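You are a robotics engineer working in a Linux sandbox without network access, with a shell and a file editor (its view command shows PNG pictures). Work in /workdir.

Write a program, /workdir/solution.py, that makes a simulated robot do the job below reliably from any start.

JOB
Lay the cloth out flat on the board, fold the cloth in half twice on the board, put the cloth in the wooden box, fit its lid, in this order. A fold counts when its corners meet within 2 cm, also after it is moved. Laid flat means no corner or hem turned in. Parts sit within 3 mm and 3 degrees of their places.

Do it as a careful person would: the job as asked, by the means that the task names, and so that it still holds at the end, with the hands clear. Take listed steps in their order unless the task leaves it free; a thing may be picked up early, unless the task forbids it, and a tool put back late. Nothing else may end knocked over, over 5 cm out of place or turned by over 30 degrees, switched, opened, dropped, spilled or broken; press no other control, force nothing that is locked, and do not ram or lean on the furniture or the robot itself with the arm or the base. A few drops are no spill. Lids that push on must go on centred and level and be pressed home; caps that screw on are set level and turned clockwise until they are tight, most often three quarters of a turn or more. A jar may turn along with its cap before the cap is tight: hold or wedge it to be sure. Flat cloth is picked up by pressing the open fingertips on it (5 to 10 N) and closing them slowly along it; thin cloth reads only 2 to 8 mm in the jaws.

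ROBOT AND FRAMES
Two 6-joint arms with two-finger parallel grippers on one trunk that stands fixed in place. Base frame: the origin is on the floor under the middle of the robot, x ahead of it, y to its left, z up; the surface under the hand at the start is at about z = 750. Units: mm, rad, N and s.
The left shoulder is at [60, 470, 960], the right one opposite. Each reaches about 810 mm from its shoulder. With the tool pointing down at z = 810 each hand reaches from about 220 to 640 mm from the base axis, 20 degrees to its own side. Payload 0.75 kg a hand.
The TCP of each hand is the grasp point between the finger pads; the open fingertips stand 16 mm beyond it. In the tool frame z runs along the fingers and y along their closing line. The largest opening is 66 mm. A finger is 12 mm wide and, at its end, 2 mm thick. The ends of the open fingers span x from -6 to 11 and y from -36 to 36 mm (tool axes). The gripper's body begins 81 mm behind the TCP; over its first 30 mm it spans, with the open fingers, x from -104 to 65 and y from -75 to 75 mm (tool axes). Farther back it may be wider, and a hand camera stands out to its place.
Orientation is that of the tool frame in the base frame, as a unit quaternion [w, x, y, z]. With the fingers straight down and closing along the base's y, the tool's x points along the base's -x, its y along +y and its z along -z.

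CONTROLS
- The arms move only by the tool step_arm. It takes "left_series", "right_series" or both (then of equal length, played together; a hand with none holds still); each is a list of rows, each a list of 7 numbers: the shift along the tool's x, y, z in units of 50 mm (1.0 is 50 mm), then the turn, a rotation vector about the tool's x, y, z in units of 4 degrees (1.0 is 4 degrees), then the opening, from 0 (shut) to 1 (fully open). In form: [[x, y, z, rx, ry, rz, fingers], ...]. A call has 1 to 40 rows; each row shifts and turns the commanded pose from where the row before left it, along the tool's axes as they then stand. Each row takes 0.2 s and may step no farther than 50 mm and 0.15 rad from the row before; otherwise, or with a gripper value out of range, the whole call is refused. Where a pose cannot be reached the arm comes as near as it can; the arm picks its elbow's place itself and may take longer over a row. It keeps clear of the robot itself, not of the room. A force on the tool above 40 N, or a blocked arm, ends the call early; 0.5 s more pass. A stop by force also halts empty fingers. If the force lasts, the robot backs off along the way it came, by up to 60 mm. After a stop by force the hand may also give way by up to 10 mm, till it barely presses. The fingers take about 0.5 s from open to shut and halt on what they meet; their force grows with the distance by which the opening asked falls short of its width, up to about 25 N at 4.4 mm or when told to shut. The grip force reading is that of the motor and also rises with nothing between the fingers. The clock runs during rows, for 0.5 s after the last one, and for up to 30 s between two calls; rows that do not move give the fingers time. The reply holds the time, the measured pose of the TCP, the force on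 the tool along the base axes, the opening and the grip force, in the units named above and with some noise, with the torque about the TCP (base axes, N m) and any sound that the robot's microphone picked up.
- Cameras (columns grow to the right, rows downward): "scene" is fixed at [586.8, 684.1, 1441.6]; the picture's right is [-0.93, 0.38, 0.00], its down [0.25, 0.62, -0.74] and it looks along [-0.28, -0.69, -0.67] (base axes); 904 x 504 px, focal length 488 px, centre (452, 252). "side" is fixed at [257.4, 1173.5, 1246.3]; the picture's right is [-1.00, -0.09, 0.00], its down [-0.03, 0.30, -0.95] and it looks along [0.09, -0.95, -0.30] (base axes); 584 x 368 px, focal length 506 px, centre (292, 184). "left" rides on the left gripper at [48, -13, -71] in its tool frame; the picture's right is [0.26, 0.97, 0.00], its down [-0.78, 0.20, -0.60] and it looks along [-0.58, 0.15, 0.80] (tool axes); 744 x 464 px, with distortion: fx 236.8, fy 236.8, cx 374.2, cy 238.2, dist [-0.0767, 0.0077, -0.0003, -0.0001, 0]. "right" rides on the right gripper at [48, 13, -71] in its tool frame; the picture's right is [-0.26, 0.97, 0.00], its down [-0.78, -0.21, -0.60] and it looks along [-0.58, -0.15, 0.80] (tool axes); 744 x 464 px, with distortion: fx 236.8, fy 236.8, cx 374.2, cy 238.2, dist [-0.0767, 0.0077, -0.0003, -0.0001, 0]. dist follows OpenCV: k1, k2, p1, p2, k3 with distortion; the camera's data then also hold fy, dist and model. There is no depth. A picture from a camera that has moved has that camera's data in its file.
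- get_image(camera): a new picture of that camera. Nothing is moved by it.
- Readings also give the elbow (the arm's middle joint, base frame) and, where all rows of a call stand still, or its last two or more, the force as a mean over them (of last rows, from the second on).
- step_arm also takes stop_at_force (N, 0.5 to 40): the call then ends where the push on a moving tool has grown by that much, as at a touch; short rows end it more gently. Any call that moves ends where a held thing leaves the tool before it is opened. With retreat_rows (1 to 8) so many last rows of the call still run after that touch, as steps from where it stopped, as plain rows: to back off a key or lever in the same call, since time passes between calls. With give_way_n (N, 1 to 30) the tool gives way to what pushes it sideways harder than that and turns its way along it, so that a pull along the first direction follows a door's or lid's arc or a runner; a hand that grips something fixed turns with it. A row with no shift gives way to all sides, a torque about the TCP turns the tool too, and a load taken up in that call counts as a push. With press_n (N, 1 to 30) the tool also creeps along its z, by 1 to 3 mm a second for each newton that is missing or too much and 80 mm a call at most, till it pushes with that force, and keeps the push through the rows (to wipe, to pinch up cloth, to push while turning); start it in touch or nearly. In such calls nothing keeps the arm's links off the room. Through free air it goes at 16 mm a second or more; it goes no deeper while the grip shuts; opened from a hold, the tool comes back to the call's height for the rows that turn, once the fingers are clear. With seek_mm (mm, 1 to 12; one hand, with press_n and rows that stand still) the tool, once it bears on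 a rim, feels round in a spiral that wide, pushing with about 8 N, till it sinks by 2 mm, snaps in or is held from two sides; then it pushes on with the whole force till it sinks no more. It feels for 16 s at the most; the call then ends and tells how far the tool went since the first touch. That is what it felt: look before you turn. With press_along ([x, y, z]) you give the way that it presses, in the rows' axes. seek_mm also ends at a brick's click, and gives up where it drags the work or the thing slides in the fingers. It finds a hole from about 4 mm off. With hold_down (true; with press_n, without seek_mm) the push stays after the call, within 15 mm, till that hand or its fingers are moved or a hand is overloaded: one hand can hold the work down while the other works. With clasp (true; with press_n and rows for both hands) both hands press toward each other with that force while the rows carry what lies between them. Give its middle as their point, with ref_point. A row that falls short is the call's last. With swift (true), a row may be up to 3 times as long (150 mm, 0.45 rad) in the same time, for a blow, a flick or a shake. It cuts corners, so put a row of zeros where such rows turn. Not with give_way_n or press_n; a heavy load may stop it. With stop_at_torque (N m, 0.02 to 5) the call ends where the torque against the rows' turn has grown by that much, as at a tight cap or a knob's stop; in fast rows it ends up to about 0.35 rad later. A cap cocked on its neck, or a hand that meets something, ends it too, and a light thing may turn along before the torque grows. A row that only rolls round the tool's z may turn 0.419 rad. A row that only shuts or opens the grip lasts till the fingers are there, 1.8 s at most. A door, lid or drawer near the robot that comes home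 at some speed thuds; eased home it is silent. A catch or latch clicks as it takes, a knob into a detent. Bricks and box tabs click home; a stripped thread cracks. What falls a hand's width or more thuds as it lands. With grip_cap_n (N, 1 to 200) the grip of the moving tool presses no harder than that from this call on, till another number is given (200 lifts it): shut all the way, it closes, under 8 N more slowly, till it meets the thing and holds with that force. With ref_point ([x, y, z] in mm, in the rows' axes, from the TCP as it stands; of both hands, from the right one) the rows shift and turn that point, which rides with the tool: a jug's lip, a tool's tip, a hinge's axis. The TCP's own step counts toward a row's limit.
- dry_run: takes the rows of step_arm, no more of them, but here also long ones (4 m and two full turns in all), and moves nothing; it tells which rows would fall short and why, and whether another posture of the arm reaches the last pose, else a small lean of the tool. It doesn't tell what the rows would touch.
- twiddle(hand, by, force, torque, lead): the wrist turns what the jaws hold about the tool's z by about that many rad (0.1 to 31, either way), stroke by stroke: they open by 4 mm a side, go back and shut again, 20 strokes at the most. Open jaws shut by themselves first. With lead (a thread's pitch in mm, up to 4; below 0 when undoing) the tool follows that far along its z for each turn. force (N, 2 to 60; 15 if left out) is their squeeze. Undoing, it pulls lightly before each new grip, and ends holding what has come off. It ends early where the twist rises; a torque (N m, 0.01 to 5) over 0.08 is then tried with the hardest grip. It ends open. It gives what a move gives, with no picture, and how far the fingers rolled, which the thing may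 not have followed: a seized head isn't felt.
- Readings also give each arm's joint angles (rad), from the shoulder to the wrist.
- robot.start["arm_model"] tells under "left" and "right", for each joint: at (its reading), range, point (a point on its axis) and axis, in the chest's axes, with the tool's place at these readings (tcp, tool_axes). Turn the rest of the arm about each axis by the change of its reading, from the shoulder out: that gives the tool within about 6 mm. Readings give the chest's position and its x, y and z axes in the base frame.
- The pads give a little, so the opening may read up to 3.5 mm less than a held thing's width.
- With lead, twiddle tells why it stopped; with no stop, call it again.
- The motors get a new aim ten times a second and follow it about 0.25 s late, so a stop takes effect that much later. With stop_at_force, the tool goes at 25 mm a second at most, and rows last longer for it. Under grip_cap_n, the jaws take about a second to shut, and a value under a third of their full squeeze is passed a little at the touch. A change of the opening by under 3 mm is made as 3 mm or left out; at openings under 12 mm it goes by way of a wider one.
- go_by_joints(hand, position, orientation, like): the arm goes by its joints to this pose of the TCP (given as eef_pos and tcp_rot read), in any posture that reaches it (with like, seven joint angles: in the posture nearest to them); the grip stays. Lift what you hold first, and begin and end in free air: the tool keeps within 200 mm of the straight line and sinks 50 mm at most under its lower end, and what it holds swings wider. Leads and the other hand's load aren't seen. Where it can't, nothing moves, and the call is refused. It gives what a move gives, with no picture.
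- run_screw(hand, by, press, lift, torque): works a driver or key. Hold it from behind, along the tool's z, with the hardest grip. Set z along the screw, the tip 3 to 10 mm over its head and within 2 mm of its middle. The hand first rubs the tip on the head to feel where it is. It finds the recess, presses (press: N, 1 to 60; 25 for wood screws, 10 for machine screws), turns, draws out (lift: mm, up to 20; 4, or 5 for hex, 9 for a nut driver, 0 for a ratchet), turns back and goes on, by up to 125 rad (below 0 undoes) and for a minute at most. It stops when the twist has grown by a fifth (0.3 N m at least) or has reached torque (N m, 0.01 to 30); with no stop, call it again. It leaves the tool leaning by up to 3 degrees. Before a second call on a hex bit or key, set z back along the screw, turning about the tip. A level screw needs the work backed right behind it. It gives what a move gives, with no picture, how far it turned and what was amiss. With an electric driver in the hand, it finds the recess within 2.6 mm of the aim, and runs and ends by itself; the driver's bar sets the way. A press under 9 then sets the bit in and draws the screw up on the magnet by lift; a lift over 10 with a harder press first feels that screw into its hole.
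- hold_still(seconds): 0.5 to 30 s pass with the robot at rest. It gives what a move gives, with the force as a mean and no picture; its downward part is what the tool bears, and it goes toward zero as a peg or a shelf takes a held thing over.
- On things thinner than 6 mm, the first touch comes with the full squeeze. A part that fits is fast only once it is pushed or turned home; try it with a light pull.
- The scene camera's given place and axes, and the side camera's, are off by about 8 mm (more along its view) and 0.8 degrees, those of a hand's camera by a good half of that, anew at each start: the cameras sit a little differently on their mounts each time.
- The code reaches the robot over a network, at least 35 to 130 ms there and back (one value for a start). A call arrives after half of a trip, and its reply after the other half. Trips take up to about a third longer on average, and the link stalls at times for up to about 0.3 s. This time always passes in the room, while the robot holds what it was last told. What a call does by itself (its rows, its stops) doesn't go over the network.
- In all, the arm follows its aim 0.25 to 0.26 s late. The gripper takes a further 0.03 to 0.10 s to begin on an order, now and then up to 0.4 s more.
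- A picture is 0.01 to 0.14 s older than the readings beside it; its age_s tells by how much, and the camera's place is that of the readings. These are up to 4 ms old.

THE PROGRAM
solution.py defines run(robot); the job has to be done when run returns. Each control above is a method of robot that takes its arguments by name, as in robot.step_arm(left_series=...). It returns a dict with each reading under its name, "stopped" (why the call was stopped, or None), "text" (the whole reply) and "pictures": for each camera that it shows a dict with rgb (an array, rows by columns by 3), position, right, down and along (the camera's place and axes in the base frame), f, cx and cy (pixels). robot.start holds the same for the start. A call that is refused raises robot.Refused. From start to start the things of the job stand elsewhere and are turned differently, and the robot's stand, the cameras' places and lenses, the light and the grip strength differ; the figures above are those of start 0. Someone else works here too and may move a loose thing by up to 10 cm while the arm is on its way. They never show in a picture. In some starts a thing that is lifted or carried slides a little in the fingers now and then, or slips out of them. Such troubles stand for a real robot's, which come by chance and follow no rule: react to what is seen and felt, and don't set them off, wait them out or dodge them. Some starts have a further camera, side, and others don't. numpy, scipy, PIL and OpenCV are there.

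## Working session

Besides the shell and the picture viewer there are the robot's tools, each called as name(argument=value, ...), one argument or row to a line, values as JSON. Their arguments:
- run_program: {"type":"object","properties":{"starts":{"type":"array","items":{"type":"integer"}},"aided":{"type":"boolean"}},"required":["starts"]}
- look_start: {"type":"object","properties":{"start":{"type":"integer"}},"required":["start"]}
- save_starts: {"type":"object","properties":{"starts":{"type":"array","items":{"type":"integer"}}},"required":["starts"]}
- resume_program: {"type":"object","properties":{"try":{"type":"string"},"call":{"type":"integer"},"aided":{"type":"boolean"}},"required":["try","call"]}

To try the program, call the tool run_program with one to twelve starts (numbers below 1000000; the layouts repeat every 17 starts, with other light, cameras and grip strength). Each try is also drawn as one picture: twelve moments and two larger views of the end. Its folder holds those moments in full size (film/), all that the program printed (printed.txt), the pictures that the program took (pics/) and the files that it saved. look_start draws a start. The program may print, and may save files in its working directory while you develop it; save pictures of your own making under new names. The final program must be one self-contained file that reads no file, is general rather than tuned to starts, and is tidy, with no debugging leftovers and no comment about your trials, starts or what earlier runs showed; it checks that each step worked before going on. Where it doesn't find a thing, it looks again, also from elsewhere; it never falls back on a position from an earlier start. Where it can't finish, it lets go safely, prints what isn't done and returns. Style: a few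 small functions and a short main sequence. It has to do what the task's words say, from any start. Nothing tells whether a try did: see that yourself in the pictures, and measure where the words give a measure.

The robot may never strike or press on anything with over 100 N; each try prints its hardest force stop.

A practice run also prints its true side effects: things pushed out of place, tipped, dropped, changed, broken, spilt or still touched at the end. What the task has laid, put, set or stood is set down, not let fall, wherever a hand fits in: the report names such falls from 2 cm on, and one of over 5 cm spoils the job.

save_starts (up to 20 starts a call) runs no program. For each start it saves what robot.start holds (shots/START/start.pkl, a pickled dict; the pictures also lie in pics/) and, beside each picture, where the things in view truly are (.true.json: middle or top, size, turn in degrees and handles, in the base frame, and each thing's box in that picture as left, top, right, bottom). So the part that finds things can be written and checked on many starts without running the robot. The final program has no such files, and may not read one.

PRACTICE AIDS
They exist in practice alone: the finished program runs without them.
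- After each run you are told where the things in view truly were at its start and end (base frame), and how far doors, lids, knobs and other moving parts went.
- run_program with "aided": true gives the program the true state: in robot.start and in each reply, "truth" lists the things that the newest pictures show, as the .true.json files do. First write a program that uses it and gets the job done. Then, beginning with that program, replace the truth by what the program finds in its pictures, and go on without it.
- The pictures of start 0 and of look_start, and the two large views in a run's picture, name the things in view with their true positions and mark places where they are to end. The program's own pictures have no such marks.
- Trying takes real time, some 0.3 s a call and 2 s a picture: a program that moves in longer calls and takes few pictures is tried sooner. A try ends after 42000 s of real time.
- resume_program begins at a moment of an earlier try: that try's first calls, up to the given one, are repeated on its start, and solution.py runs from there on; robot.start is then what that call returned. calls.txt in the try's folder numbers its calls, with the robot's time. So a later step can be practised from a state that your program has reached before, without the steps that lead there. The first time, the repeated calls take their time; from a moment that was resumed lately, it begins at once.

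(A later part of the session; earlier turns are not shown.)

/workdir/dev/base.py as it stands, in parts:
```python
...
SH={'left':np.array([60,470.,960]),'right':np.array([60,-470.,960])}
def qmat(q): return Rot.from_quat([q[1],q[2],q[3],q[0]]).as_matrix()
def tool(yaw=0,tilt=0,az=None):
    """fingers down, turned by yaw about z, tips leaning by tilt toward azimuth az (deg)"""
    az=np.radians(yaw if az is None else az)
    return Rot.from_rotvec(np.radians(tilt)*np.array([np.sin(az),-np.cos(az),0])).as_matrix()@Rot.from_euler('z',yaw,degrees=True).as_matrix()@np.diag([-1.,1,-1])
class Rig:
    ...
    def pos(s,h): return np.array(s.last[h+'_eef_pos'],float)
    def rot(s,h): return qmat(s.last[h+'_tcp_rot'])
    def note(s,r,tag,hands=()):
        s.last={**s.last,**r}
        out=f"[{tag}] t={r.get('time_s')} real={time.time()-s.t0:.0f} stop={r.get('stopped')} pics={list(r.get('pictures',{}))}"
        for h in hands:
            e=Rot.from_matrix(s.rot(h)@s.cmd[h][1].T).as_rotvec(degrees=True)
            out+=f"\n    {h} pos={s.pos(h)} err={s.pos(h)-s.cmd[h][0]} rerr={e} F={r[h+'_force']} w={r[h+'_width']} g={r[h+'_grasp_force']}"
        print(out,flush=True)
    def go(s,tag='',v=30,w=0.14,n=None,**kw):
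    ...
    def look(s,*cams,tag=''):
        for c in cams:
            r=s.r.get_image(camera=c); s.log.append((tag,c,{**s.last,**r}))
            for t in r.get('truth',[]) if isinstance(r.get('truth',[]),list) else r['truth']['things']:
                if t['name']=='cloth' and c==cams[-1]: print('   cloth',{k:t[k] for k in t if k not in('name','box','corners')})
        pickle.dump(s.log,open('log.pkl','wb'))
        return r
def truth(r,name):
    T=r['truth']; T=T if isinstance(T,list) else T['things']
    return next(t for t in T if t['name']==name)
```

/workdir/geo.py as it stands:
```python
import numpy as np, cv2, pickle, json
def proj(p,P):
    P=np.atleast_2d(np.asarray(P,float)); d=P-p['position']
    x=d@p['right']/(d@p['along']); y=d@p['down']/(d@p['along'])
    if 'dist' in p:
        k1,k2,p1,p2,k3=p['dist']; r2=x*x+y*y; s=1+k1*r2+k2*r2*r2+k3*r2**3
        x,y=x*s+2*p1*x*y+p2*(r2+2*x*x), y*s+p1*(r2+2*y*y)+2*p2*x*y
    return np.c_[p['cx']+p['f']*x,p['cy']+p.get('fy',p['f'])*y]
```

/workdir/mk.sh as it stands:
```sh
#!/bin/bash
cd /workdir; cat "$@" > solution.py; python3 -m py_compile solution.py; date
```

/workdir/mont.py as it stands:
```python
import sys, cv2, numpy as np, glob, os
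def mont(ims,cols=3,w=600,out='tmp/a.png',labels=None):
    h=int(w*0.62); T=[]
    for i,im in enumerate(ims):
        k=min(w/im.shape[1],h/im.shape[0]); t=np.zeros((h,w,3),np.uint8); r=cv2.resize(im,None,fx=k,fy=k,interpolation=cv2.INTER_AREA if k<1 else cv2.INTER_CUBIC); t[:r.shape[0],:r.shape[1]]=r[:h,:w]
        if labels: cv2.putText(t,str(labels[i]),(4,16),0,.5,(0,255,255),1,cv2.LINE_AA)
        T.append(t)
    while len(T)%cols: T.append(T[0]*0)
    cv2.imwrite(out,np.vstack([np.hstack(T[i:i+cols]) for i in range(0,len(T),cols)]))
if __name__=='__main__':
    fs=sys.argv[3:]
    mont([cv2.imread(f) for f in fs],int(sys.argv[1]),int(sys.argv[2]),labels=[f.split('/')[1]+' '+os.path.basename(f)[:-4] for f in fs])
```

View /workdir/tmp/a.png

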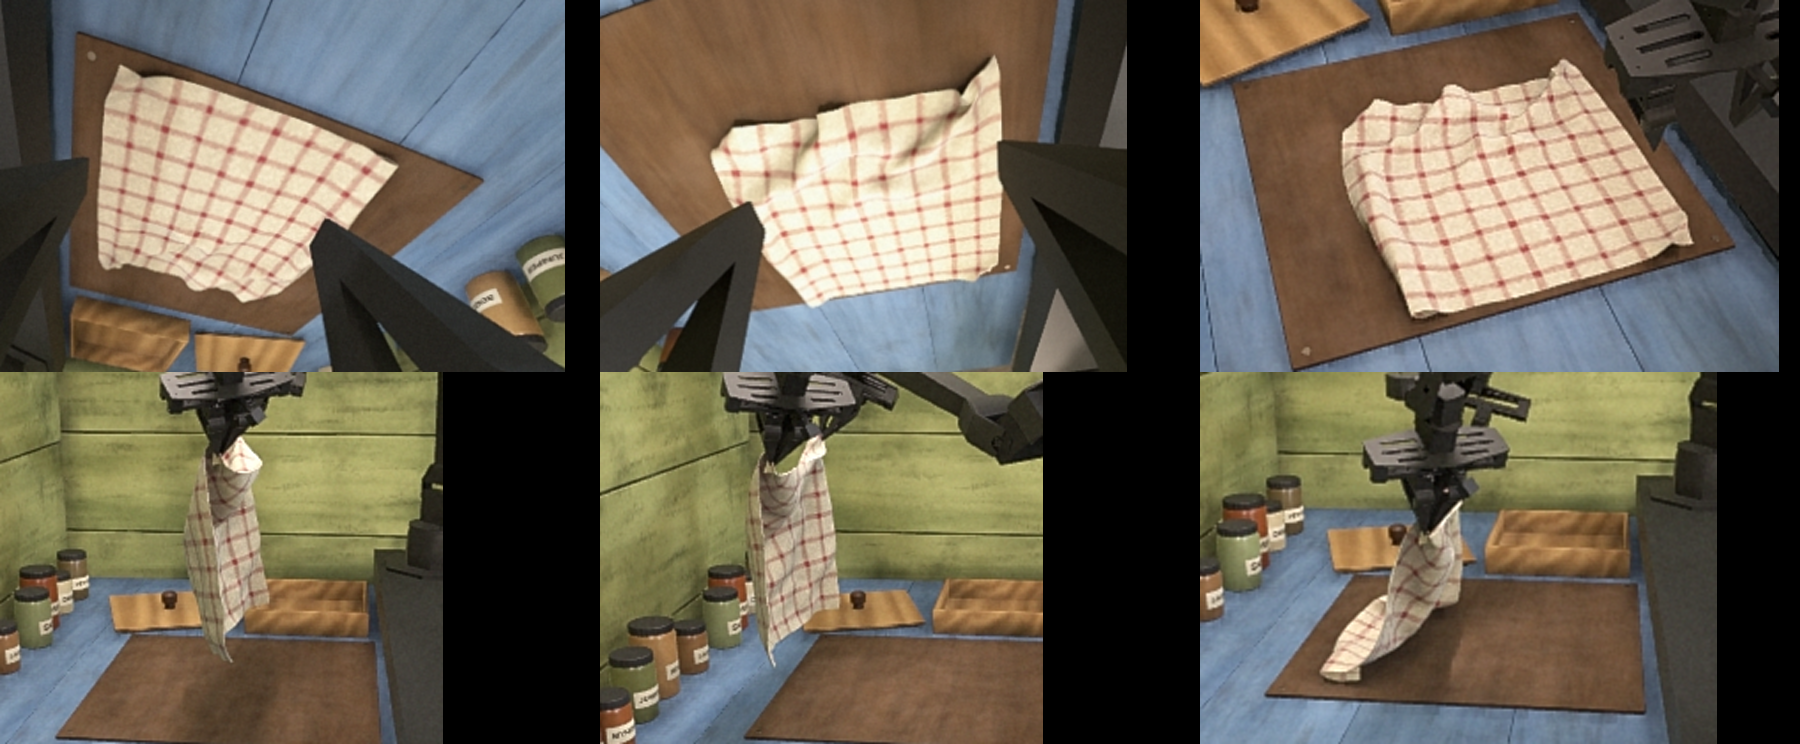

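```bash
cd /workdir; cat >> dev/base.py <<'E'
UP=np.array([0,0,1.])
def tcp(tip,R): return np.asarray(tip,float)-R@np.array([2.5,0,16])
def corners(g): return np.array(truth(g.r.get_image(camera='scene'),'cloth')['own_corners'])
def show(g,r,tag=''):
    t=truth(r,'cloth'); print('   cloth',tag,t['own_corners'],t['lies_open'],t['top_z'],t['centre']); return np.array(t['own_corners'])
def resync(g):
    for h in SH:
        p,R=g.pos(h),g.rot(h); q=Rot.from_matrix(R).as_quat()
        try:
            r=g.r.go_by_joints(hand=h,position=(p+[0,0,3]).tolist(),orientation=[q[3],*q[:3]],like=g.last[h+'_joint angles']); g.cmd[h][:2]=[p+[0,0,3],R]; g.note(r,'gbj',[h])
        except g.r.Refused as e: print('refused',e)
def pinch(g,op=.55,depth=12,n=3,**T):
    g.go('over',**{h:[(tcp(p,R)+UP*90,R,op),(tcp(p,R)+UP*25,R,op)] for h,(p,R) in T.items()},v=45)
    e={h:(g.pos(h)-g.cmd[h][0])*[1,1,0] for h in T}
    g.go('down',**{h:(tcp(p,R)-UP*depth-e[h],R,op) for h,(p,R) in T.items()},v=12)
    r=g.go('close',**{h:(g.cmd[h][0]-UP*.5,None,0) for h in T},n=n); show(g,r,'pinched')
E
cat > dev/e4.py <<'E'
def run(robot):
    g=Rig(robot); B=np.array(truth(robot.start,'board')['top']); Z=B[2]
    resync(g)
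    c=np.array(truth(robot.start,'cloth')['own_corners']); c[:,2]=Z
    RR=tool(90,15); RL=tool(-90,15)
    pinch(g,right=(c[0]+[14,20,0],RR),left=(c[3]+[14,-20,0],RL))
    y=B[1]+25; w=135
    def both(x,z,t=25,a=70):
        A,C=tool(90,t,a),tool(-90,t,-a)
        return (tcp([x,y-w,Z+z],A),A,0),(tcp([x,y+w,Z+z],C),C,0)
    def path(tag,P,**k):
        W=[both(*p) for p in P]; r=g.go(tag,right=[a for a,b in W],left=[b for a,b in W],**k); return show(g,r,tag)
    path('lift',[(300,120),(450,300),(620,320,40,45)],v=40)
    g.look('side','scene',tag='far')
    path('lay',[(600,280,40,45),(520,245,30,60),(480,232)],v=25)
    g.look('side',tag='far')
    path('lay',[(410,195),(350,145),(305,95),(275,45,15,90),(255,12,15,90)],v=25)
    r=g.go('open',right=(None,None,.8),left=(None,None,.8)); show(g,r)
    g.go('up',right=[([255,y-150,Z+100],RR,.8),([330,y-230,Z+250],RR,1)],left=[([255,y+150,Z+100],RL,.8),([330,y+260,Z+250],RL,1)],v=45)
    g.look('right','left','scene',tag='free')
    c=show(g,g.last); c[:,2]=Z
    pinch(g,right=(c[0]+[14,20,0],RR),left=(c[3]+[14,-20,0],RL))
    g.look('right','left',tag='pinched')
    A={'right':(c[0]+[14,20,0],c[1]+[-14,20,0],RR),'left':(c[3]+[14,-20,0],c[2]+[-14,-20,0],RL)}
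    def arc(tag,S):
        r=g.go(tag,**{h:[(tcp(a+(b-a)*s+UP*z,R),R,0) for s,z in S] for h,(a,b,R) in A.items()},v=25); show(g,r,tag)
    arc('f1',[(.08,45),(.25,90),(.5,110),(.75,85)])
    g.look('side')
    arc('f2',[(.92,45),(1,14)])
    g.look('side','right','left')
    r=g.go('open',right=(None,None,.8),left=(None,None,.8)); show(g,r)
    g.look('right','left')
    g.go('up',right=[(g.cmd['right'][0]+UP*70,RR,.8),([430,y-230,Z+200],RR,1)],left=[(g.cmd['left'][0]+UP*70,RL,.8),([430,y+260,Z+200],RL,1)],v=45)
    g.look('side','right','left','scene',tag='free')
E
./mk.sh dev/base.py dev/e4.py; tail -1 runs/005_start0/calls.txt
```

```text
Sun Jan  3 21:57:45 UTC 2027
65 82.0 s get_image
```

resume_program(
  try="005_start0",
  call=65,
  aided=true,
)

```text
start 0: the program ran to its end; ended at 122 s after 35 calls; force stops 0; side effects: none; picture: runs/006_start0/film.png
truly, at the start (base frame, mm): cloth middle [456.0, 279.0, 765.0], its own corners [[426.0, 346.0, 745.0], [372.0, 281.0, 751.0], [552.0, 269.0, 745.0], [464.0, 349.0, 746.0]], 23% lying open; board top [398.0, -69.0, 750.0], turned -91.0 degrees; cloth box top [301.0, -417.0, 750.0], turned -91.0 degrees; wooden lid middle [562.0, -417.0, 766.0], turned -73.0 degrees; wooden box middle [301.0, -417.0, 767.0], turned -91.0 degrees
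truly, at the end (base frame, mm): cloth middle [348.0, -26.0, 754.0], its own corners [[222.0, -184.0, 752.0], [496.0, -161.0, 751.0], [496.0, 137.0, 751.0], [197.0, 121.0, 751.0]], 91% lying open; board top [398.0, -69.0, 750.0], turned -91.0 degrees; cloth box top [301.0, -417.0, 750.0], turned -91.0 degrees; wooden lid middle [562.0, -417.0, 766.0], turned -73.0 degrees; wooden box middle [301.0, -417.0, 767.0], turned -91.0 degrees; sage jar middle [760.0, -232.0, 791.0], turned -89.0 degrees; cassia jar middle [777.0, -320.0, 799.0], turned -110.0 degrees; orris jar middle [775.0, -419.0, 782.0], turned -103.0 degrees; laurel jar middle [770.0, -107.0, 782.0], turned -91.0 degrees
], [496.0, 137.0, 751.0], [197.0, 121.0, 751.0]] 0.91 780.0 [348.0, -26.0, 754.0]
   cloth {'centre': [348.0, -26.0, 754.0], 'top_z': 780.0, 'own_corners': [[222.0, -184.0, 752.0], [496.0, -161.0, 751.0], [496.0, 137.0, 751.0], [197.0, 121.0, 751.0]], 'lies_open': 0.91}
[f1] t=115.5 real=49 stop=None pics=[]
    right pos=[ 422.1 -154.7  888.6] err=[ 1.6 -6.2 37.5] rerr=[-0.5  0.8  0. ] F=[-5.4, -5.1, 0.6] w=0.0 g=19.8
    left pos=[345.  132.1 938.4] err=[-69.2  17.4  87.3] rerr=[ 1.5  3.2 -0.4] F=[-5.2, 4.4, -1.4] w=0.0 g=19.2
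   cloth f1 [[222.0, -184.0, 752.0], [496.0, -161.0, 751.0], [496.0, 137.0, 751.0], [197.0, 121.0, 751.0]] 0.91 780.0 [348.0, -26.0, 754.0]
   cloth {'centre': [348.0, -26.0, 754.0], 'top_z': 780.0, 'own_corners': [[222.0, -184.0, 752.0], [496.0, -161.0, 751.0], [496.0, 137.0, 751.0], [197.0, 121.0, 751.0]], 'lies_open': 0.91}
[f2] t=117.2 real=50 stop=None pics=[]
    right pos=[ 480.4 -148.6  815.8] err=[-1.6 -5.9 35.7] rerr=[-0.8  1.2  0.3] F=[-7.5, -3.8, 0.7] w=0.0 g=19.3
    left pos=[408.5 138.1 865.4] err=[-73.5  19.4  85.3] rerr=[ 1.8  3.5 -0.6] F=[-5.7, 4.6, 0.6] w=0.0 g=20.0
   cloth f2 [[222.0, -184.0, 752.0], [496.0, -161.0, 751.0], [496.0, 137.0, 751.0], [197.0, 121.0, 751.0]] 0.91 780.0 [348.0, -26.0, 754.0]
   cloth {'centre': [348.0, -26.0, 754.0], 'top_z': 780.0, 'own_corners': [[222.0, -184.0, 752.0], [496.0, -161.0, 751.0], [496.0, 137.0, 751.0], [197.0, 121.0, 751.0]], 'lies_open': 0.91}
[open] t=119.5 real=52 stop=None pics=[]
    right pos=[ 480.6 -148.4  815.9] err=[-1.4 -5.7 35.8] rerr=[-0.7  1.1  0.2] F=[-0.6, -0.7, 0.1] w=52.8 g=0.0
    left pos=[409.3 137.2 864.9] err=[-72.7  18.5  84.8] rerr=[ 1.7  3.4 -0.6] F=[0.4, 0.2, 0.3] w=53.1 g=0.1
   cloth  [[222.0, -184.0, 752.0], [496.0, -161.0, 751.0], [496.0, 137.0, 751.0], [197.0, 121.0, 751.0]] 0.91 780.0 [348.0, -26.0, 754.0]
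   cloth {'centre': [348.0, -26.0, 754.0], 'top_z': 780.0, 'own_corners': [[222.0, -184.0, 752.0], [496.0, -161.0, 751.0], [496.0, 137.0, 751.0], [197.0, 121.0, 751.0]], 'lies_open': 0.91}
[up] t=121.5 real=54 stop=None pics=[]
    right pos=[ 436.8 -273.9  983.3] err=[ 6.8  0.1 33.3] rerr=[-0.7  1.  -0.1] F=[6.7, 2.2, 0.6] w=65.7 g=0.0
    left pos=[ 374.2  225.7 1033.5] err=[-55.8   9.7  83.5] rerr=[ 1.2  3.4 -0.2] F=[6.9, -4.3, 1.8] w=65.7 g=0.0
   cloth {'centre': [348.0, -26.0, 754.0], 'top_z': 780.0, 'own_corners': [[222.0, -184.0, 752.0], [496.0, -161.0, 751.0], [496.0, 137.0, 751.0], [197.0, 121.0, 751.0]], 'lies_open': 0.91}
```

```bash
cd /workdir; head -56 runs/006_start0/printed.txt | cut -c1-220 | grep -v "^   cloth {"; python3 -c "
import cv2,glob; from mont import mont
F=sorted(glob.glob('runs/006_start0/pics/*.png')); print([f[-14:] for f in F])
F=[F[i] for i in (1,3,6)]
mont([cv2.imread(f)[(50 if 'side' in f else 150):(290 if 'side' in f else 370),(80 if 'side' in f else 260):(450 if 'side' in f else 600)] for f in F],3,560)"
```

```text
[gbj] t=82.9 real=0 stop=None pics=[]
    left pos=[301.  225.3 992.5] err=[-1.   1.1 -3.5] rerr=[ 0.2  0.2 -0.2] F=[-1.7, 1.9, 0.3] w=63.9 g=0.1
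[gbj] t=83.7 real=1 stop=None pics=[]
    right pos=[ 326.9 -262.8 1002.8] err=[-1.5 -0.7 -3.1] rerr=[-0.2  0.3  0.2] F=[-2.0, -1.1, -0.2] w=63.9 g=0.0
[over] t=85.7 real=2 stop=None pics=[]
    right pos=[ 249.6 -162.2  792.5] err=[ 0.6 -3.5  1.4] rerr=[-0.5  0.1 -0.2] F=[0.9, 1.5, 2.3] w=36.6 g=0.1
    left pos=[245.1 113.  789.9] err=[-0.9  1.3 -1.2] rerr=[0.6 0.1 0.2] F=[1.1, -1.4, 3.0] w=36.0 g=0.0
[down] t=86.8 real=3 stop=None pics=[]
    right pos=[ 248.4 -161.2  768.5] err=[ 0.  -5.9 14.4] rerr=[-0.4  0.2 -0.2] F=[-1.2, -2.5, 7.6] w=36.9 g=0.1
    left pos=[245.1 112.1 768.9] err=[-1.8  1.6 14.8] rerr=[0.6 0.1 0.1] F=[0.3, -0.3, 3.2] w=36.0 g=0.2
[close] t=94.0 real=15 stop=None pics=[]
    right pos=[ 242.2 -159.6  768. ] err=[-6.2 -4.3 14.4] rerr=[-0.7  1.   0.2] F=[-6.8, -5.4, 13.0] w=1.8 g=24.6
    left pos=[243.9 113.1 768.5] err=[-3.   2.6 14.9] rerr=[ 0.5  0.4 -0.3] F=[1.1, -0.2, 2.8] w=2.7 g=3.5
   cloth pinched [[240.0, -169.0, 754.0], [471.0, -151.0, 751.0], [472.0, 127.0, 751.0], [236.0, 128.0, 759.0]] 0.86 775.0 [365.0, -16.0, 754.0]
[lift] t=97.8 real=22 stop=None pics=[]
    right pos=[ 609.5 -184.  1088. ] err=[-2.9  0.1  4.6] rerr=[-0.6  1.5  0.2] F=[-10.5, -3.7, -3.8] w=1.8 g=25.3
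    left pos=[ 589.6   98.3 1091.1] err=[-22.8   2.2   7.7] rerr=[ 1.1  3.3 -0.3] F=[1.5, -1.5, 2.9] w=2.4 g=3.0
   cloth lift [[615.0, -190.0, 1074.0], [612.0, -187.0, 845.0], [600.0, 105.0, 797.0], [590.0, 117.0, 1080.0]] 0.1 1098.0 [617.0, -37.0, 962.0]
[lay] t=100.3 real=28 stop=None pics=[]
    right pos=[ 478.2 -184.8  995.9] err=[ 0.6 -1.7 -1.6] rerr=[-0.8  1.5  0.1] F=[5.4, 3.8, -1.5] w=1.8 g=25.1
    left pos=[451.2  98.1 999.3] err=[-26.4   3.    1.8] rerr=[ 1.8  3.9 -0.7] F=[8.9, -7.2, 0.7] w=2.4 g=3.2
   cloth lay [[479.0, -193.0, 980.0], [527.0, -165.0, 753.0], [541.0, 119.0, 751.0], [442.0, 112.0, 991.0]] 0.29 1003.0 [487.0, -36.0, 869.0]
[lay] t=104.2 real=37 stop=None pics=[]
    right pos=[ 255.7 -183.3  792.2] err=[ 0.7 -2.6 14.1] rerr=[-0.2  0.1  0.2] F=[1.4, 0.6, 2.7] w=1.8 g=25.5
    left pos=[220.  102.9 808.8] err=[-35.   10.2  30.7] rerr=[ 1.   2.4 -0.6] F=[1.9, -1.5, 2.7] w=2.4 g=3.3
   cloth lay [[254.0, -192.0, 779.0], [496.0, -161.0, 751.0], [496.0, 137.0, 751.0], [208.0, 117.0, 794.0]] 0.85 806.0 [351.0, -26.0, 759.0]
[open] t=105.3 real=39 stop=None pics=[]
    right pos=[ 254.9 -184.1  791. ] err=[-0.1 -3.4 12.9] rerr=[-0.5  0.4  0.1] F=[-1.0, -1.8, 1.4] w=52.5 g=0.0
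    left pos=[222.4 104.3 807.6] err=[-32.6  11.6  29.5] rerr=[0.9 2.6 0.6] F=[1.5, 1.0, 1.3] w=52.5 g=0.0
   cloth  [[231.0, -188.0, 752.0], [496.0, -161.0, 751.0], [496.0, 137.0, 751.0], [197.0, 121.0, 751.0]] 0.9 780.0 [348.0, -26.0, 754.0]
[up] t=107.5 real=41 stop=None pics=[]
    right pos=[ 330.1 -278.3 1004.3] err=[ 0.1 -4.3  4.3] rerr=[-0.6  1.6 -0.4] F=[0.4, -0.2, -3.9] w=66.0 g=0.0
    left pos=[ 301.2  222.5 1017.1] err=[-28.8   6.5  17.1] rerr=[ 1.8  3.9 -0.3] F=[-0.9, 0.1, -3.6] w=66.0 g=0.0
   cloth  [[222.0, -184.0, 752.0], [496.0, -161.0, 751.0], [496.0, 137.0, 751.0], [197.0, 121.0, 751.0]] 0.91 780.0 [348.0, -26.0, 754.0]
[over] t=109.7 real=44 stop=None pics=[]
    right pos=[ 240.3 -166.4  806.9] err=[ 4.3 -0.7 15.8] rerr=[-0.5  0.1 -0.1] F=[1.3, 1.4, 1.9] w=36.6 g=0.0
    left pos=[177.3 111.4 854.3] err=[-33.7   8.7  63.2] rerr=[ 1.3  2.7 -0.3] F=[0.4, -1.8, 2.9] w=36.6 g=0.0
[down] t=110.5 real=45 stop=None pics=[]
    right pos=[ 238.5 -167.1  798.7] err=[ 6.8 -2.  44.6] rerr=[-0.5  0.1 -0.1] F=[1.8, 0.2, 3.0] w=36.6 g=0.1
    left pos=[177.3 111.4 854.3] err=[-67.4  17.3 100.2] rerr=[ 1.3  2.7 -0.3] F=[0.1, -0.8, 3.3] w=36.6 g=0.0
[close] t=112.2 real=46 stop=None pics=[]
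    right pos=[ 237.  -167.3  797.6] err=[ 5.3 -2.2 44. ] rerr=[-0.2  0.1  0.2] F=[0.6, 0.8, 2.9] w=0.0 g=19.4
    left pos=[176.6 111.6 853. ] err=[-68.1  17.5  99.4] rerr=[ 0.9  2.5 -0.7] F=[0.3, -2.1, 2.4] w=0.0 g=19.8
   cloth pinched [[222.0, -184.0, 752.0], [496.0, -161.0, 751.0], [496.0, 137.0, 751.0], [197.0, 121.0, 751.0]] 0.91 780.0 [348.0, -26.0, 754.0]
[f1] t=115.5 real=49 stop=None pics=[]
    right pos=[ 422.1 -154.7  888.6] err=[ 1.6 -6.2 37.5] rerr=[-0.5  0.8  0. ] F=[-5.4, -5.1, 0.6] w=0.0 g=19.8
    left pos=[345.  132.1 938.4] err=[-69.2  17.4  87.3] rerr=[ 1.5  3.2 -0.4] F=[-5.2, 4.4, -1.4] w=0.0 g=19.2
   cloth f1 [[222.0, -184.0, 752.0], [496.0, -161.0, 751.0], [496.0, 137.0, 751.0], [197.0, 121.0, 751.0]] 0.91 780.0 [348.0, -26.0, 754.0]
[f2] t=117.2 real=50 stop=None pics=[]
    right pos=[ 480.4 -148.6  815.8] err=[-1.6 -5.9 35.7] rerr=[-0.8  1.2  0.3] F=[-7.5, -3.8, 0.7] w=0.0 g=19.3
    left pos=[408.5 138.1 865.4] err=[-73.5  19.4  85.3] rerr=[ 1.8  3.5 -0.6] F=[-5.7, 4.6, 0.6] w=0.0 g=20.0
['/082_scene.png', 's/090_side.png', '/091_scene.png', 's/093_side.png', '/098_right.png', 's/099_left.png', '/100_scene.png', '/104_right.png', 's/105_left.png', 's/108_side.png', 's/110_side.png', '/111_right.png', 's/112_left.png', '/114_right.png', 's/115_left.png', 's/117_side.png', '/118_right.png', 's/120_left.png', '/121_scene.png']
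```

View /workdir/tmp/a.png

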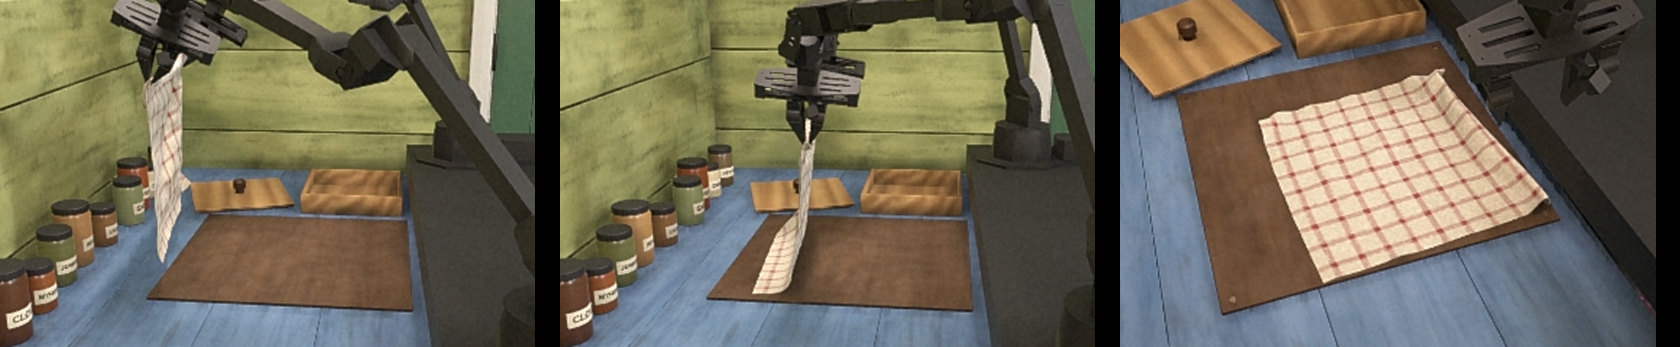

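```bash
cd /workdir
cat > dev/kin.py <<'E'
def Rx(a): return Rot.from_rotvec([a,0,0]).as_matrix()
def Ry(a): return Rot.from_rotvec([0,a,0]).as_matrix()
def Rz(a): return Rot.from_rotvec([0,0,a]).as_matrix()
SG={'left':-1,'right':1}
def fk(h,q):
    s=SG[h]; R=Rz(s*q[0])@Ry(q[1]); p=SH[h]+R@[59.55,0,300]
    R=R@Ry(q[2]-np.pi/2); p=p+R@[300,0,0]
    R=R@Rx(s*q[3])@Ry(q[4])@Rx(s*q[5])@Ry(np.pi/2)
    return p+R@[0,0,199.7],R
def ik(h,p,R):
    s=SG[h]; W=p-R@[0,0,199.7]-SH[h]; a=np.arctan2(W[1],W[0]); r=np.hypot(*W[:2]); d=np.linalg.norm(W); L=np.hypot(59.55,300)
    if d>L+300: return None
    up=np.arctan2(r,W[2])-np.arccos((L*L+d*d-9e4)/(2*L*d)); q1=up-np.arctan2(59.55,300)
    pitch=np.arctan2(L*np.cos(up)-W[2],r-L*np.sin(up)); M=(Rz(a)@Ry(pitch)).T@R@Ry(-np.pi/2)
    return np.array([s*a,q1,pitch-q1+np.pi/2,s*np.arctan2(M[1,0],-M[2,0]),np.arccos(M[0,0]),s*np.arctan2(M[0,1],M[0,2])])
def q6(r,h): return np.delete(np.array(r[h+'_joint angles']),2)
def ok(h,p,R):
    q=ik(h,p,R)
    return q is not None and q[1]<1.19 and .15<q[2]<3 and abs(q[3])<2 and .25<q[4]<2.15 and abs(q[5])<2.95
E
cat dev/base.py dev/kin.py > dev/bk.py; python3 -c "
from dev.bk import *
np.set_printoptions(precision=3)
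for f in ['runs/006_start0/log.pkl']:
  for tag,c,r in pickle.load(open(f,'rb'))[::5]:
    for h in SH:
        p,R=fk(h,q6(r,h)); print(h,p-r[h+'_eef_pos'],Rot.from_matrix(R.T@qmat(r[h+'_tcp_rot'])).as_rotvec(degrees=True), ik(h,p,R)-q6(r,h),q6(r,h))
"
cat > dev/e5.py <<'E'
def run(robot):
    g=Rig(robot); B=np.array(truth(robot.start,'board')['top']); Z=B[2]
    park={h:(np.array([300,-SG[h]*440,1020.]),tool(0),1) for h in SH}
    g.go('park',**park)
    rng=np.random.default_rng(int(Z)); data=[]
    for h in SH:
        s=SG[h]
        for yaw,tilt,az in [(90,0,0),(90,15,90),(0,0,0),(45,0,0),(90,15,180),(90,30,90),(135,0,0)]:
            R=tool(s*yaw,tilt,s*az); out=[]
            for z in (735,750,780,810,840):
                p=tcp([330,-s*130,z],R); c=g.cmd[h]
                rows=[[*(c[1].T@(p-c[0])/50),*(Rot.from_matrix(c[1].T@R).as_rotvec(degrees=True)/4),.55]]+[[*(R.T@[-5,0,0]/50),0,0,0,.55]]*39
                if Z==750: print('   keep',h,yaw,tilt,az,z,robot.dry_run(**{h+'_series':[[float(v) for v in r] for r in rows]})['text'].split('(',1)[-1][:150])
        k=0
        while k<26:
            tip=B+[rng.uniform(-110,170),-s*rng.uniform(-80,200),rng.uniform(110,260)]
            a=np.degrees(np.arctan2(*(tip-SH[h])[1::-1]))
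            R=tool(s*rng.uniform(-20,120),rng.uniform(-15,35),a+rng.uniform(-50,50))
            if not ok(h,tcp(tip,R),R): continue
            k+=1
            r=g.go('p',**{h:(tcp(tip,R),R,1)},v=45)
            im=robot.get_image(camera=h)['pictures'][h]
            data.append(dict(h=h,cmd=list(g.cmd[h]),r=r,pic=im))
        for op in (.75,.5,.25,0):
            r=g.go('o',**{h:(None,None,op)}); data.append(dict(h=h,cmd=list(g.cmd[h]),r=r,pic=robot.get_image(camera=h)['pictures'][h]))
        g.go('park',**{h:park[h]})
    pickle.dump(dict(data=data,start=robot.start,scene=robot.get_image(camera='scene')),open('cal.pkl','wb'))
    print('\n'*3+' '*3000)
E
./mk.sh dev/bk.py dev/e5.py
```

```text
left [-0.373 -0.358  0.62 ] [-0.021  0.094 -0.089] [ 0.  0. -0.  0.  0.  0.] [ 0.564  0.822  0.298  0.161  1.396 -0.981]
right [ 0.234 -0.483 -0.405] [ 0.03  -0.144  0.011] [-0. -0.  0.  0.  0.  0.] [ 0.401  0.559  0.806  0.267  1.159 -1.197]
left [-0.25  -0.133  0.062] [-0.033 -0.071 -0.098] [ 0.  0.  0. -0.  0.  0.] [ 0.672 -0.098  1.847  0.229  1.309 -0.948]
right [ 0.193 -0.261  0.038] [ 0.049 -0.068 -0.039] [ 0. -0.  0.  0. -0. -0.] [ 0.476 -0.138  1.936  0.246  1.26  -1.15 ]
left [-0.31  -0.224  0.193] [ 0.034 -0.018  0.039] [ 0. -0. -0.  0.  0.  0.] [ 0.672  0.49   1.555  0.257  1.016 -1.028]
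right [0.325 0.528 0.883] [-0.124  0.054  0.061] [ 0. -0.  0. -0.  0.  0.] [ 0.571  0.703  1.354  0.265  0.981 -1.14 ]
left [0.23  0.049 0.261] [ 0.067 -0.028 -0.01 ] [ 0.  0. -0.  0.  0.  0.] [ 0.543  0.075  1.587  0.239  1.408 -1.054]
right [ 0.193 -0.001  0.193] [0.043 0.03  0.093] [ 0.  0. -0. -0.  0.  0.] [ 0.368  0.19   1.604  0.25   1.281 -1.264]
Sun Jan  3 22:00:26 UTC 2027
```

run_program(
  starts=[0,5,10,14],
  aided=true,
)

```text
start 0: the program ran to its end; ended at 142 s after 194 calls; force stops 0; side effects: none; picture: runs/007_start0/film.png
truly, at the start (base frame, mm): cloth middle [456.0, 279.0, 765.0], its own corners [[426.0, 346.0, 745.0], [372.0, 281.0, 751.0], [552.0, 269.0, 745.0], [464.0, 349.0, 746.0]], 23% lying open; board top [398.0, -69.0, 750.0], turned -91.0 degrees; cloth box top [301.0, -417.0, 750.0], turned -91.0 degrees; wooden lid middle [562.0, -417.0, 766.0], turned -73.0 degrees; wooden box middle [301.0, -417.0, 767.0], turned -91.0 degrees
truly, at the end (base frame, mm): cloth middle [456.0, 279.0, 765.0], its own corners [[426.0, 346.0, 745.0], [372.0, 281.0, 751.0], [552.0, 269.0, 745.0], [464.0, 349.0, 746.0]], 23% lying open; board top [398.0, -69.0, 750.0], turned -91.0 degrees; cloth box top [301.0, -417.0, 750.0], turned -91.0 degrees; wooden lid middle [562.0, -417.0, 766.0], turned -73.0 degrees; wooden box middle [301.0, -417.0, 767.0], turned -91.0 degrees

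start 5: the program ran to its end; ended at 139 s after 124 calls; force stops 0; side effects: none; picture: runs/007_start5/film.png
truly, at the start (base frame, mm): cloth middle [425.0, 282.0, 755.0], its own corners [[371.0, 321.0, 740.0], [341.0, 250.0, 742.0], [534.0, 302.0, 740.0], [398.0, 356.0, 741.0]], 24% lying open; board top [431.0, -74.0, 745.0], turned -85.0 degrees; cloth box top [370.0, -430.0, 745.0], turned -85.0 degrees; wooden lid middle [656.0, -426.0, 761.0], turned 100.0 degrees; wooden box middle [370.0, -430.0, 761.0], turned -85.0 degrees
truly, at the end (base frame, mm): cloth middle [425.0, 282.0, 755.0], its own corners [[371.0, 321.0, 740.0], [341.0, 250.0, 742.0], [534.0, 302.0, 740.0], [398.0, 356.0, 741.0]], 24% lying open; board top [431.0, -74.0, 745.0], turned -85.0 degrees; cloth box top [370.0, -430.0, 745.0], turned -85.0 degrees; wooden lid middle [656.0, -426.0, 761.0], turned 100.0 degrees; wooden box middle [370.0, -430.0, 761.0], turned -85.0 degrees

start 10: the program ran to its end; ended at 132 s after 124 calls; force stops 0; side effects: none; picture: runs/007_start10/film.png
truly, at the start (base frame, mm): cloth middle [356.0, 313.0, 757.0], its own corners [[331.0, 371.0, 740.0], [261.0, 323.0, 743.0], [468.0, 276.0, 736.0], [366.0, 385.0, 741.0]], 25% lying open; board top [402.0, -34.0, 741.0], turned -83.0 degrees; cloth box top [355.0, -392.0, 741.0], turned -83.0 degrees; wooden lid middle [625.0, -348.0, 757.0], turned -75.0 degrees; wooden box middle [355.0, -392.0, 758.0], turned -83.0 degrees
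truly, at the end (base frame, mm): cloth middle [356.0, 313.0, 757.0], its own corners [[331.0, 371.0, 740.0], [261.0, 323.0, 743.0], [468.0, 276.0, 736.0], [366.0, 385.0, 741.0]], 25% lying open; board top [402.0, -34.0, 741.0], turned -83.0 degrees; cloth box top [355.0, -392.0, 741.0], turned -83.0 degrees; wooden lid middle [625.0, -348.0, 757.0], turned -75.0 degrees; wooden box middle [355.0, -392.0, 758.0], turned -83.0 degrees

start 14: the program ran to its end; ended at 121 s after 124 calls; force stops 0; side effects: none; picture: runs/007_start14/film.png
truly, at the start (base frame, mm): cloth middle [447.0, 299.0, 765.0], its own corners [[394.0, 377.0, 748.0], [351.0, 290.0, 754.0], [552.0, 300.0, 748.0], [452.0, 386.0, 749.0]], 26% lying open; board top [450.0, -93.0, 754.0], turned -93.0 degrees; cloth box top [342.0, -438.0, 754.0], turned -93.0 degrees; wooden lid middle [626.0, -522.0, 770.0], turned -92.0 degrees; wooden box middle [342.0, -438.0, 770.0], turned -93.0 degrees
truly, at the end (base frame, mm): cloth middle [447.0, 299.0, 765.0], its own corners [[394.0, 377.0, 748.0], [351.0, 290.0, 754.0], [552.0, 300.0, 748.0], [452.0, 386.0, 749.0]], 26% lying open; board top [450.0, -93.0, 754.0], turned -93.0 degrees; cloth box top [342.0, -438.0, 754.0], turned -93.0 degrees; wooden lid middle [626.0, -522.0, 770.0], turned -92.0 degrees; wooden box middle [342.0, -438.0, 770.0], turned -93.0 degrees; myrrh jar middle [826.0, 143.0, 786.0], turned -113.0 degrees; clove jar middle [831.0, 238.0, 803.0], turned -98.0 degrees; juniper jar middle [836.0, 41.0, 795.0], turned -105.0 degrees; benzoin jar middle [839.0, -44.0, 803.0], turned -75.0 degrees; sandal jar middle [854.0, 322.0, 795.0], turned -92.0 degrees
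```

```bash
cd /workdir; ls runs; grep keep runs/007*/printed.txt | grep right | cut -c1-130; for d in runs/00[7-9]* runs/010*; do grep real= $d/printed.txt | tail -1; done
```

```text
002_start0
003_start0
005_start0
006_start0
007_start0
007_start10
007_start14
007_start5
runs/007_start0/printed.txt:   keep right 90 0 0 735 row 18: the arm would meet the robot's body; short by 5.0 mm and 0.0 rad; no 
runs/007_start0/printed.txt:   keep right 90 0 0 750 row 21: the arm would meet the robot's body; short by 5.0 mm and 0.0 rad; no 
runs/007_start0/printed.txt:   keep right 90 0 0 780 row 22: the arm would meet the robot's body; short by 6.0 mm and 0.0 rad; no 
runs/007_start0/printed.txt:   keep right 90 0 0 810 row 24: the arm would meet the robot's body; short by 3.0 mm and 0.0 rad; no 
runs/007_start0/printed.txt:   keep right 90 0 0 840 every row is in reach
runs/007_start0/printed.txt:   keep right 90 15 90 735 row 18: the arm would meet the robot's body; short by 5.0 mm and 0.0 rad; n
runs/007_start0/printed.txt:   keep right 90 15 90 750 row 21: the arm would meet the robot's body; short by 5.0 mm and 0.0 rad; n
runs/007_start0/printed.txt:   keep right 90 15 90 780 row 22: the arm would meet the robot's body; short by 8.0 mm and 0.0 rad; n
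runs/007_start0/printed.txt:   keep right 90 15 90 810 row 24: the arm would meet the robot's body; short by 5.0 mm and 0.0 rad; n
runs/007_start0/printed.txt:   keep right 90 15 90 840 every row is in reach
runs/007_start0/printed.txt:   keep right 0 0 0 735 row 21: the arm would meet the robot's body; short by 4.0 mm and 0.0 rad; no c
runs/007_start0/printed.txt:   keep right 0 0 0 750 row 28: the arm would meet the robot's body; short by 5.0 mm and 0.0 rad; no c
runs/007_start0/printed.txt:   keep right 0 0 0 780 row 30: the arm would meet the robot's body; short by 7.0 mm and 0.0 rad; no c
runs/007_start0/printed.txt:   keep right 0 0 0 810 row 31: the arm would meet the robot's body; short by 5.0 mm and 0.0 rad; no c
runs/007_start0/printed.txt:   keep right 0 0 0 840 every row is in reach
runs/007_start0/printed.txt:   keep right 45 0 0 735 row 21: the arm would meet the robot's body; short by 6.0 mm and 0.0 rad; no 
runs/007_start0/printed.txt:   keep right 45 0 0 750 row 21: the arm would meet the robot's body; short by 3.0 mm and 0.0 rad; no 
runs/007_start0/printed.txt:   keep right 45 0 0 780 row 23: the arm would meet the robot's body; short by 4.0 mm and 0.0 rad; no 
runs/007_start0/printed.txt:   keep right 45 0 0 810 row 26: the arm would meet the robot's body; short by 6.0 mm and 0.0 rad; no 
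runs/007_start0/printed.txt:   keep right 45 0 0 840 every row is in reach
runs/007_start0/printed.txt:   keep right 90 15 180 735 row 25: the arm would meet the robot's body; short by 6.0 mm and 0.0 rad; 
runs/007_start0/printed.txt:   keep right 90 15 180 750 row 25: the arm would meet the robot's body; short by 6.0 mm and 0.0 rad; 
runs/007_start0/printed.txt:   keep right 90 15 180 780 row 25: the arm would meet the robot's body; short by 4.0 mm and 0.0 rad; 
runs/007_start0/printed.txt:   keep right 90 15 180 810 row 26: the arm would meet the robot's body; short by 5.0 mm and 0.0 rad; 
runs/007_start0/printed.txt:   keep right 90 15 180 840 row 40: the arm would meet the robot's body; short by 6.0 mm and 0.0 rad; 
runs/007_start0/printed.txt:   keep right 90 30 90 735 row 18: the arm would meet the robot's body; short by 5.0 mm and 0.0 rad; n
runs/007_start0/printed.txt:   keep right 90 30 90 750 row 18: the arm would meet the robot's body; short by 5.0 mm and 0.0 rad; n
runs/007_start0/printed.txt:   keep right 90 30 90 780 row 21: the arm would meet the robot's body; short by 4.0 mm and 0.0 rad; n
runs/007_start0/printed.txt:   keep right 90 30 90 810 row 24: the arm would meet the robot's body; short by 8.0 mm and 0.0 rad; n
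runs/007_start0/printed.txt:   keep right 90 30 90 840 every row is in reach
runs/007_start0/printed.txt:   keep right 135 0 0 735 row 20: the arm would meet the robot's body; short by 6.0 mm and 0.0 rad; no
runs/007_start0/printed.txt:   keep right 135 0 0 750 row 21: the arm would meet the robot's body; short by 6.0 mm and 0.0 rad; no
runs/007_start0/printed.txt:   keep right 135 0 0 780 row 22: the arm would meet the robot's body; short by 5.0 mm and 0.0 rad; no
runs/007_start0/printed.txt:   keep right 135 0 0 810 row 26: the arm would meet the robot's body; short by 6.0 mm and 0.0 rad; no
runs/007_start0/printed.txt:   keep right 135 0 0 840 every row is in reach
[park] t=142.3 real=109 stop=None pics=[]
[park] t=131.7 real=94 stop=None pics=[]
[park] t=121.3 real=88 stop=None pics=[]
[park] t=139.0 real=96 stop=None pics=[]grep: runs/010*/printed.txt: No such file or directory
```

```bash
cd /workdir
cat > tmp/col.py <<'E'
import sys; sys.path.insert(0,'/workdir')
from geo import *
import glob
from mont import mont
ims=[]
for s,c in [(0,'scene'),(1,'scene'),(9,'scene'),(14,'left'),(16,'right'),(13,'left')]:
    p=pickle.load(open(f'shots/{s}/start.pkl','rb'))['pictures'][c]
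    f=np.log(cv2.GaussianBlur(p['rgb'].astype(np.float32),(0,0),.8)+4)
    a=f[...,0]-f[...,1]; b=f[...,1]-f[...,2]
    H=np.zeros((372,600,3),np.uint8)
    x=np.clip(300+a*300,0,599).astype(int); y=np.clip(240-b*250,0,371).astype(int)
    cnt=np.zeros((372,600)); np.add.at(cnt,(y,x),1)
    H[y,x]=p['rgb'][...,::-1]; H=(np.clip(H*1.3,0,255)*np.clip(np.log1p(cnt)/3.5,0,1)[...,None]).astype(np.uint8)
    for v in np.arange(-.6,.9,.2):
        cv2.line(H,(int(300+v*300),0),(int(300+v*300),371),(60,60,60) if abs(v)>.01 else (200,200,200)); cv2.line(H,(0,int(240-v*250)),(599,int(240-v*250)),(60,60,60) if abs(v)>.01 else (200,200,200))
    ims+=[p['rgb'][...,::-1].copy(),H]
mont(ims,4,450)
E
python3 tmp/col.py
```

```text
(no output)
```

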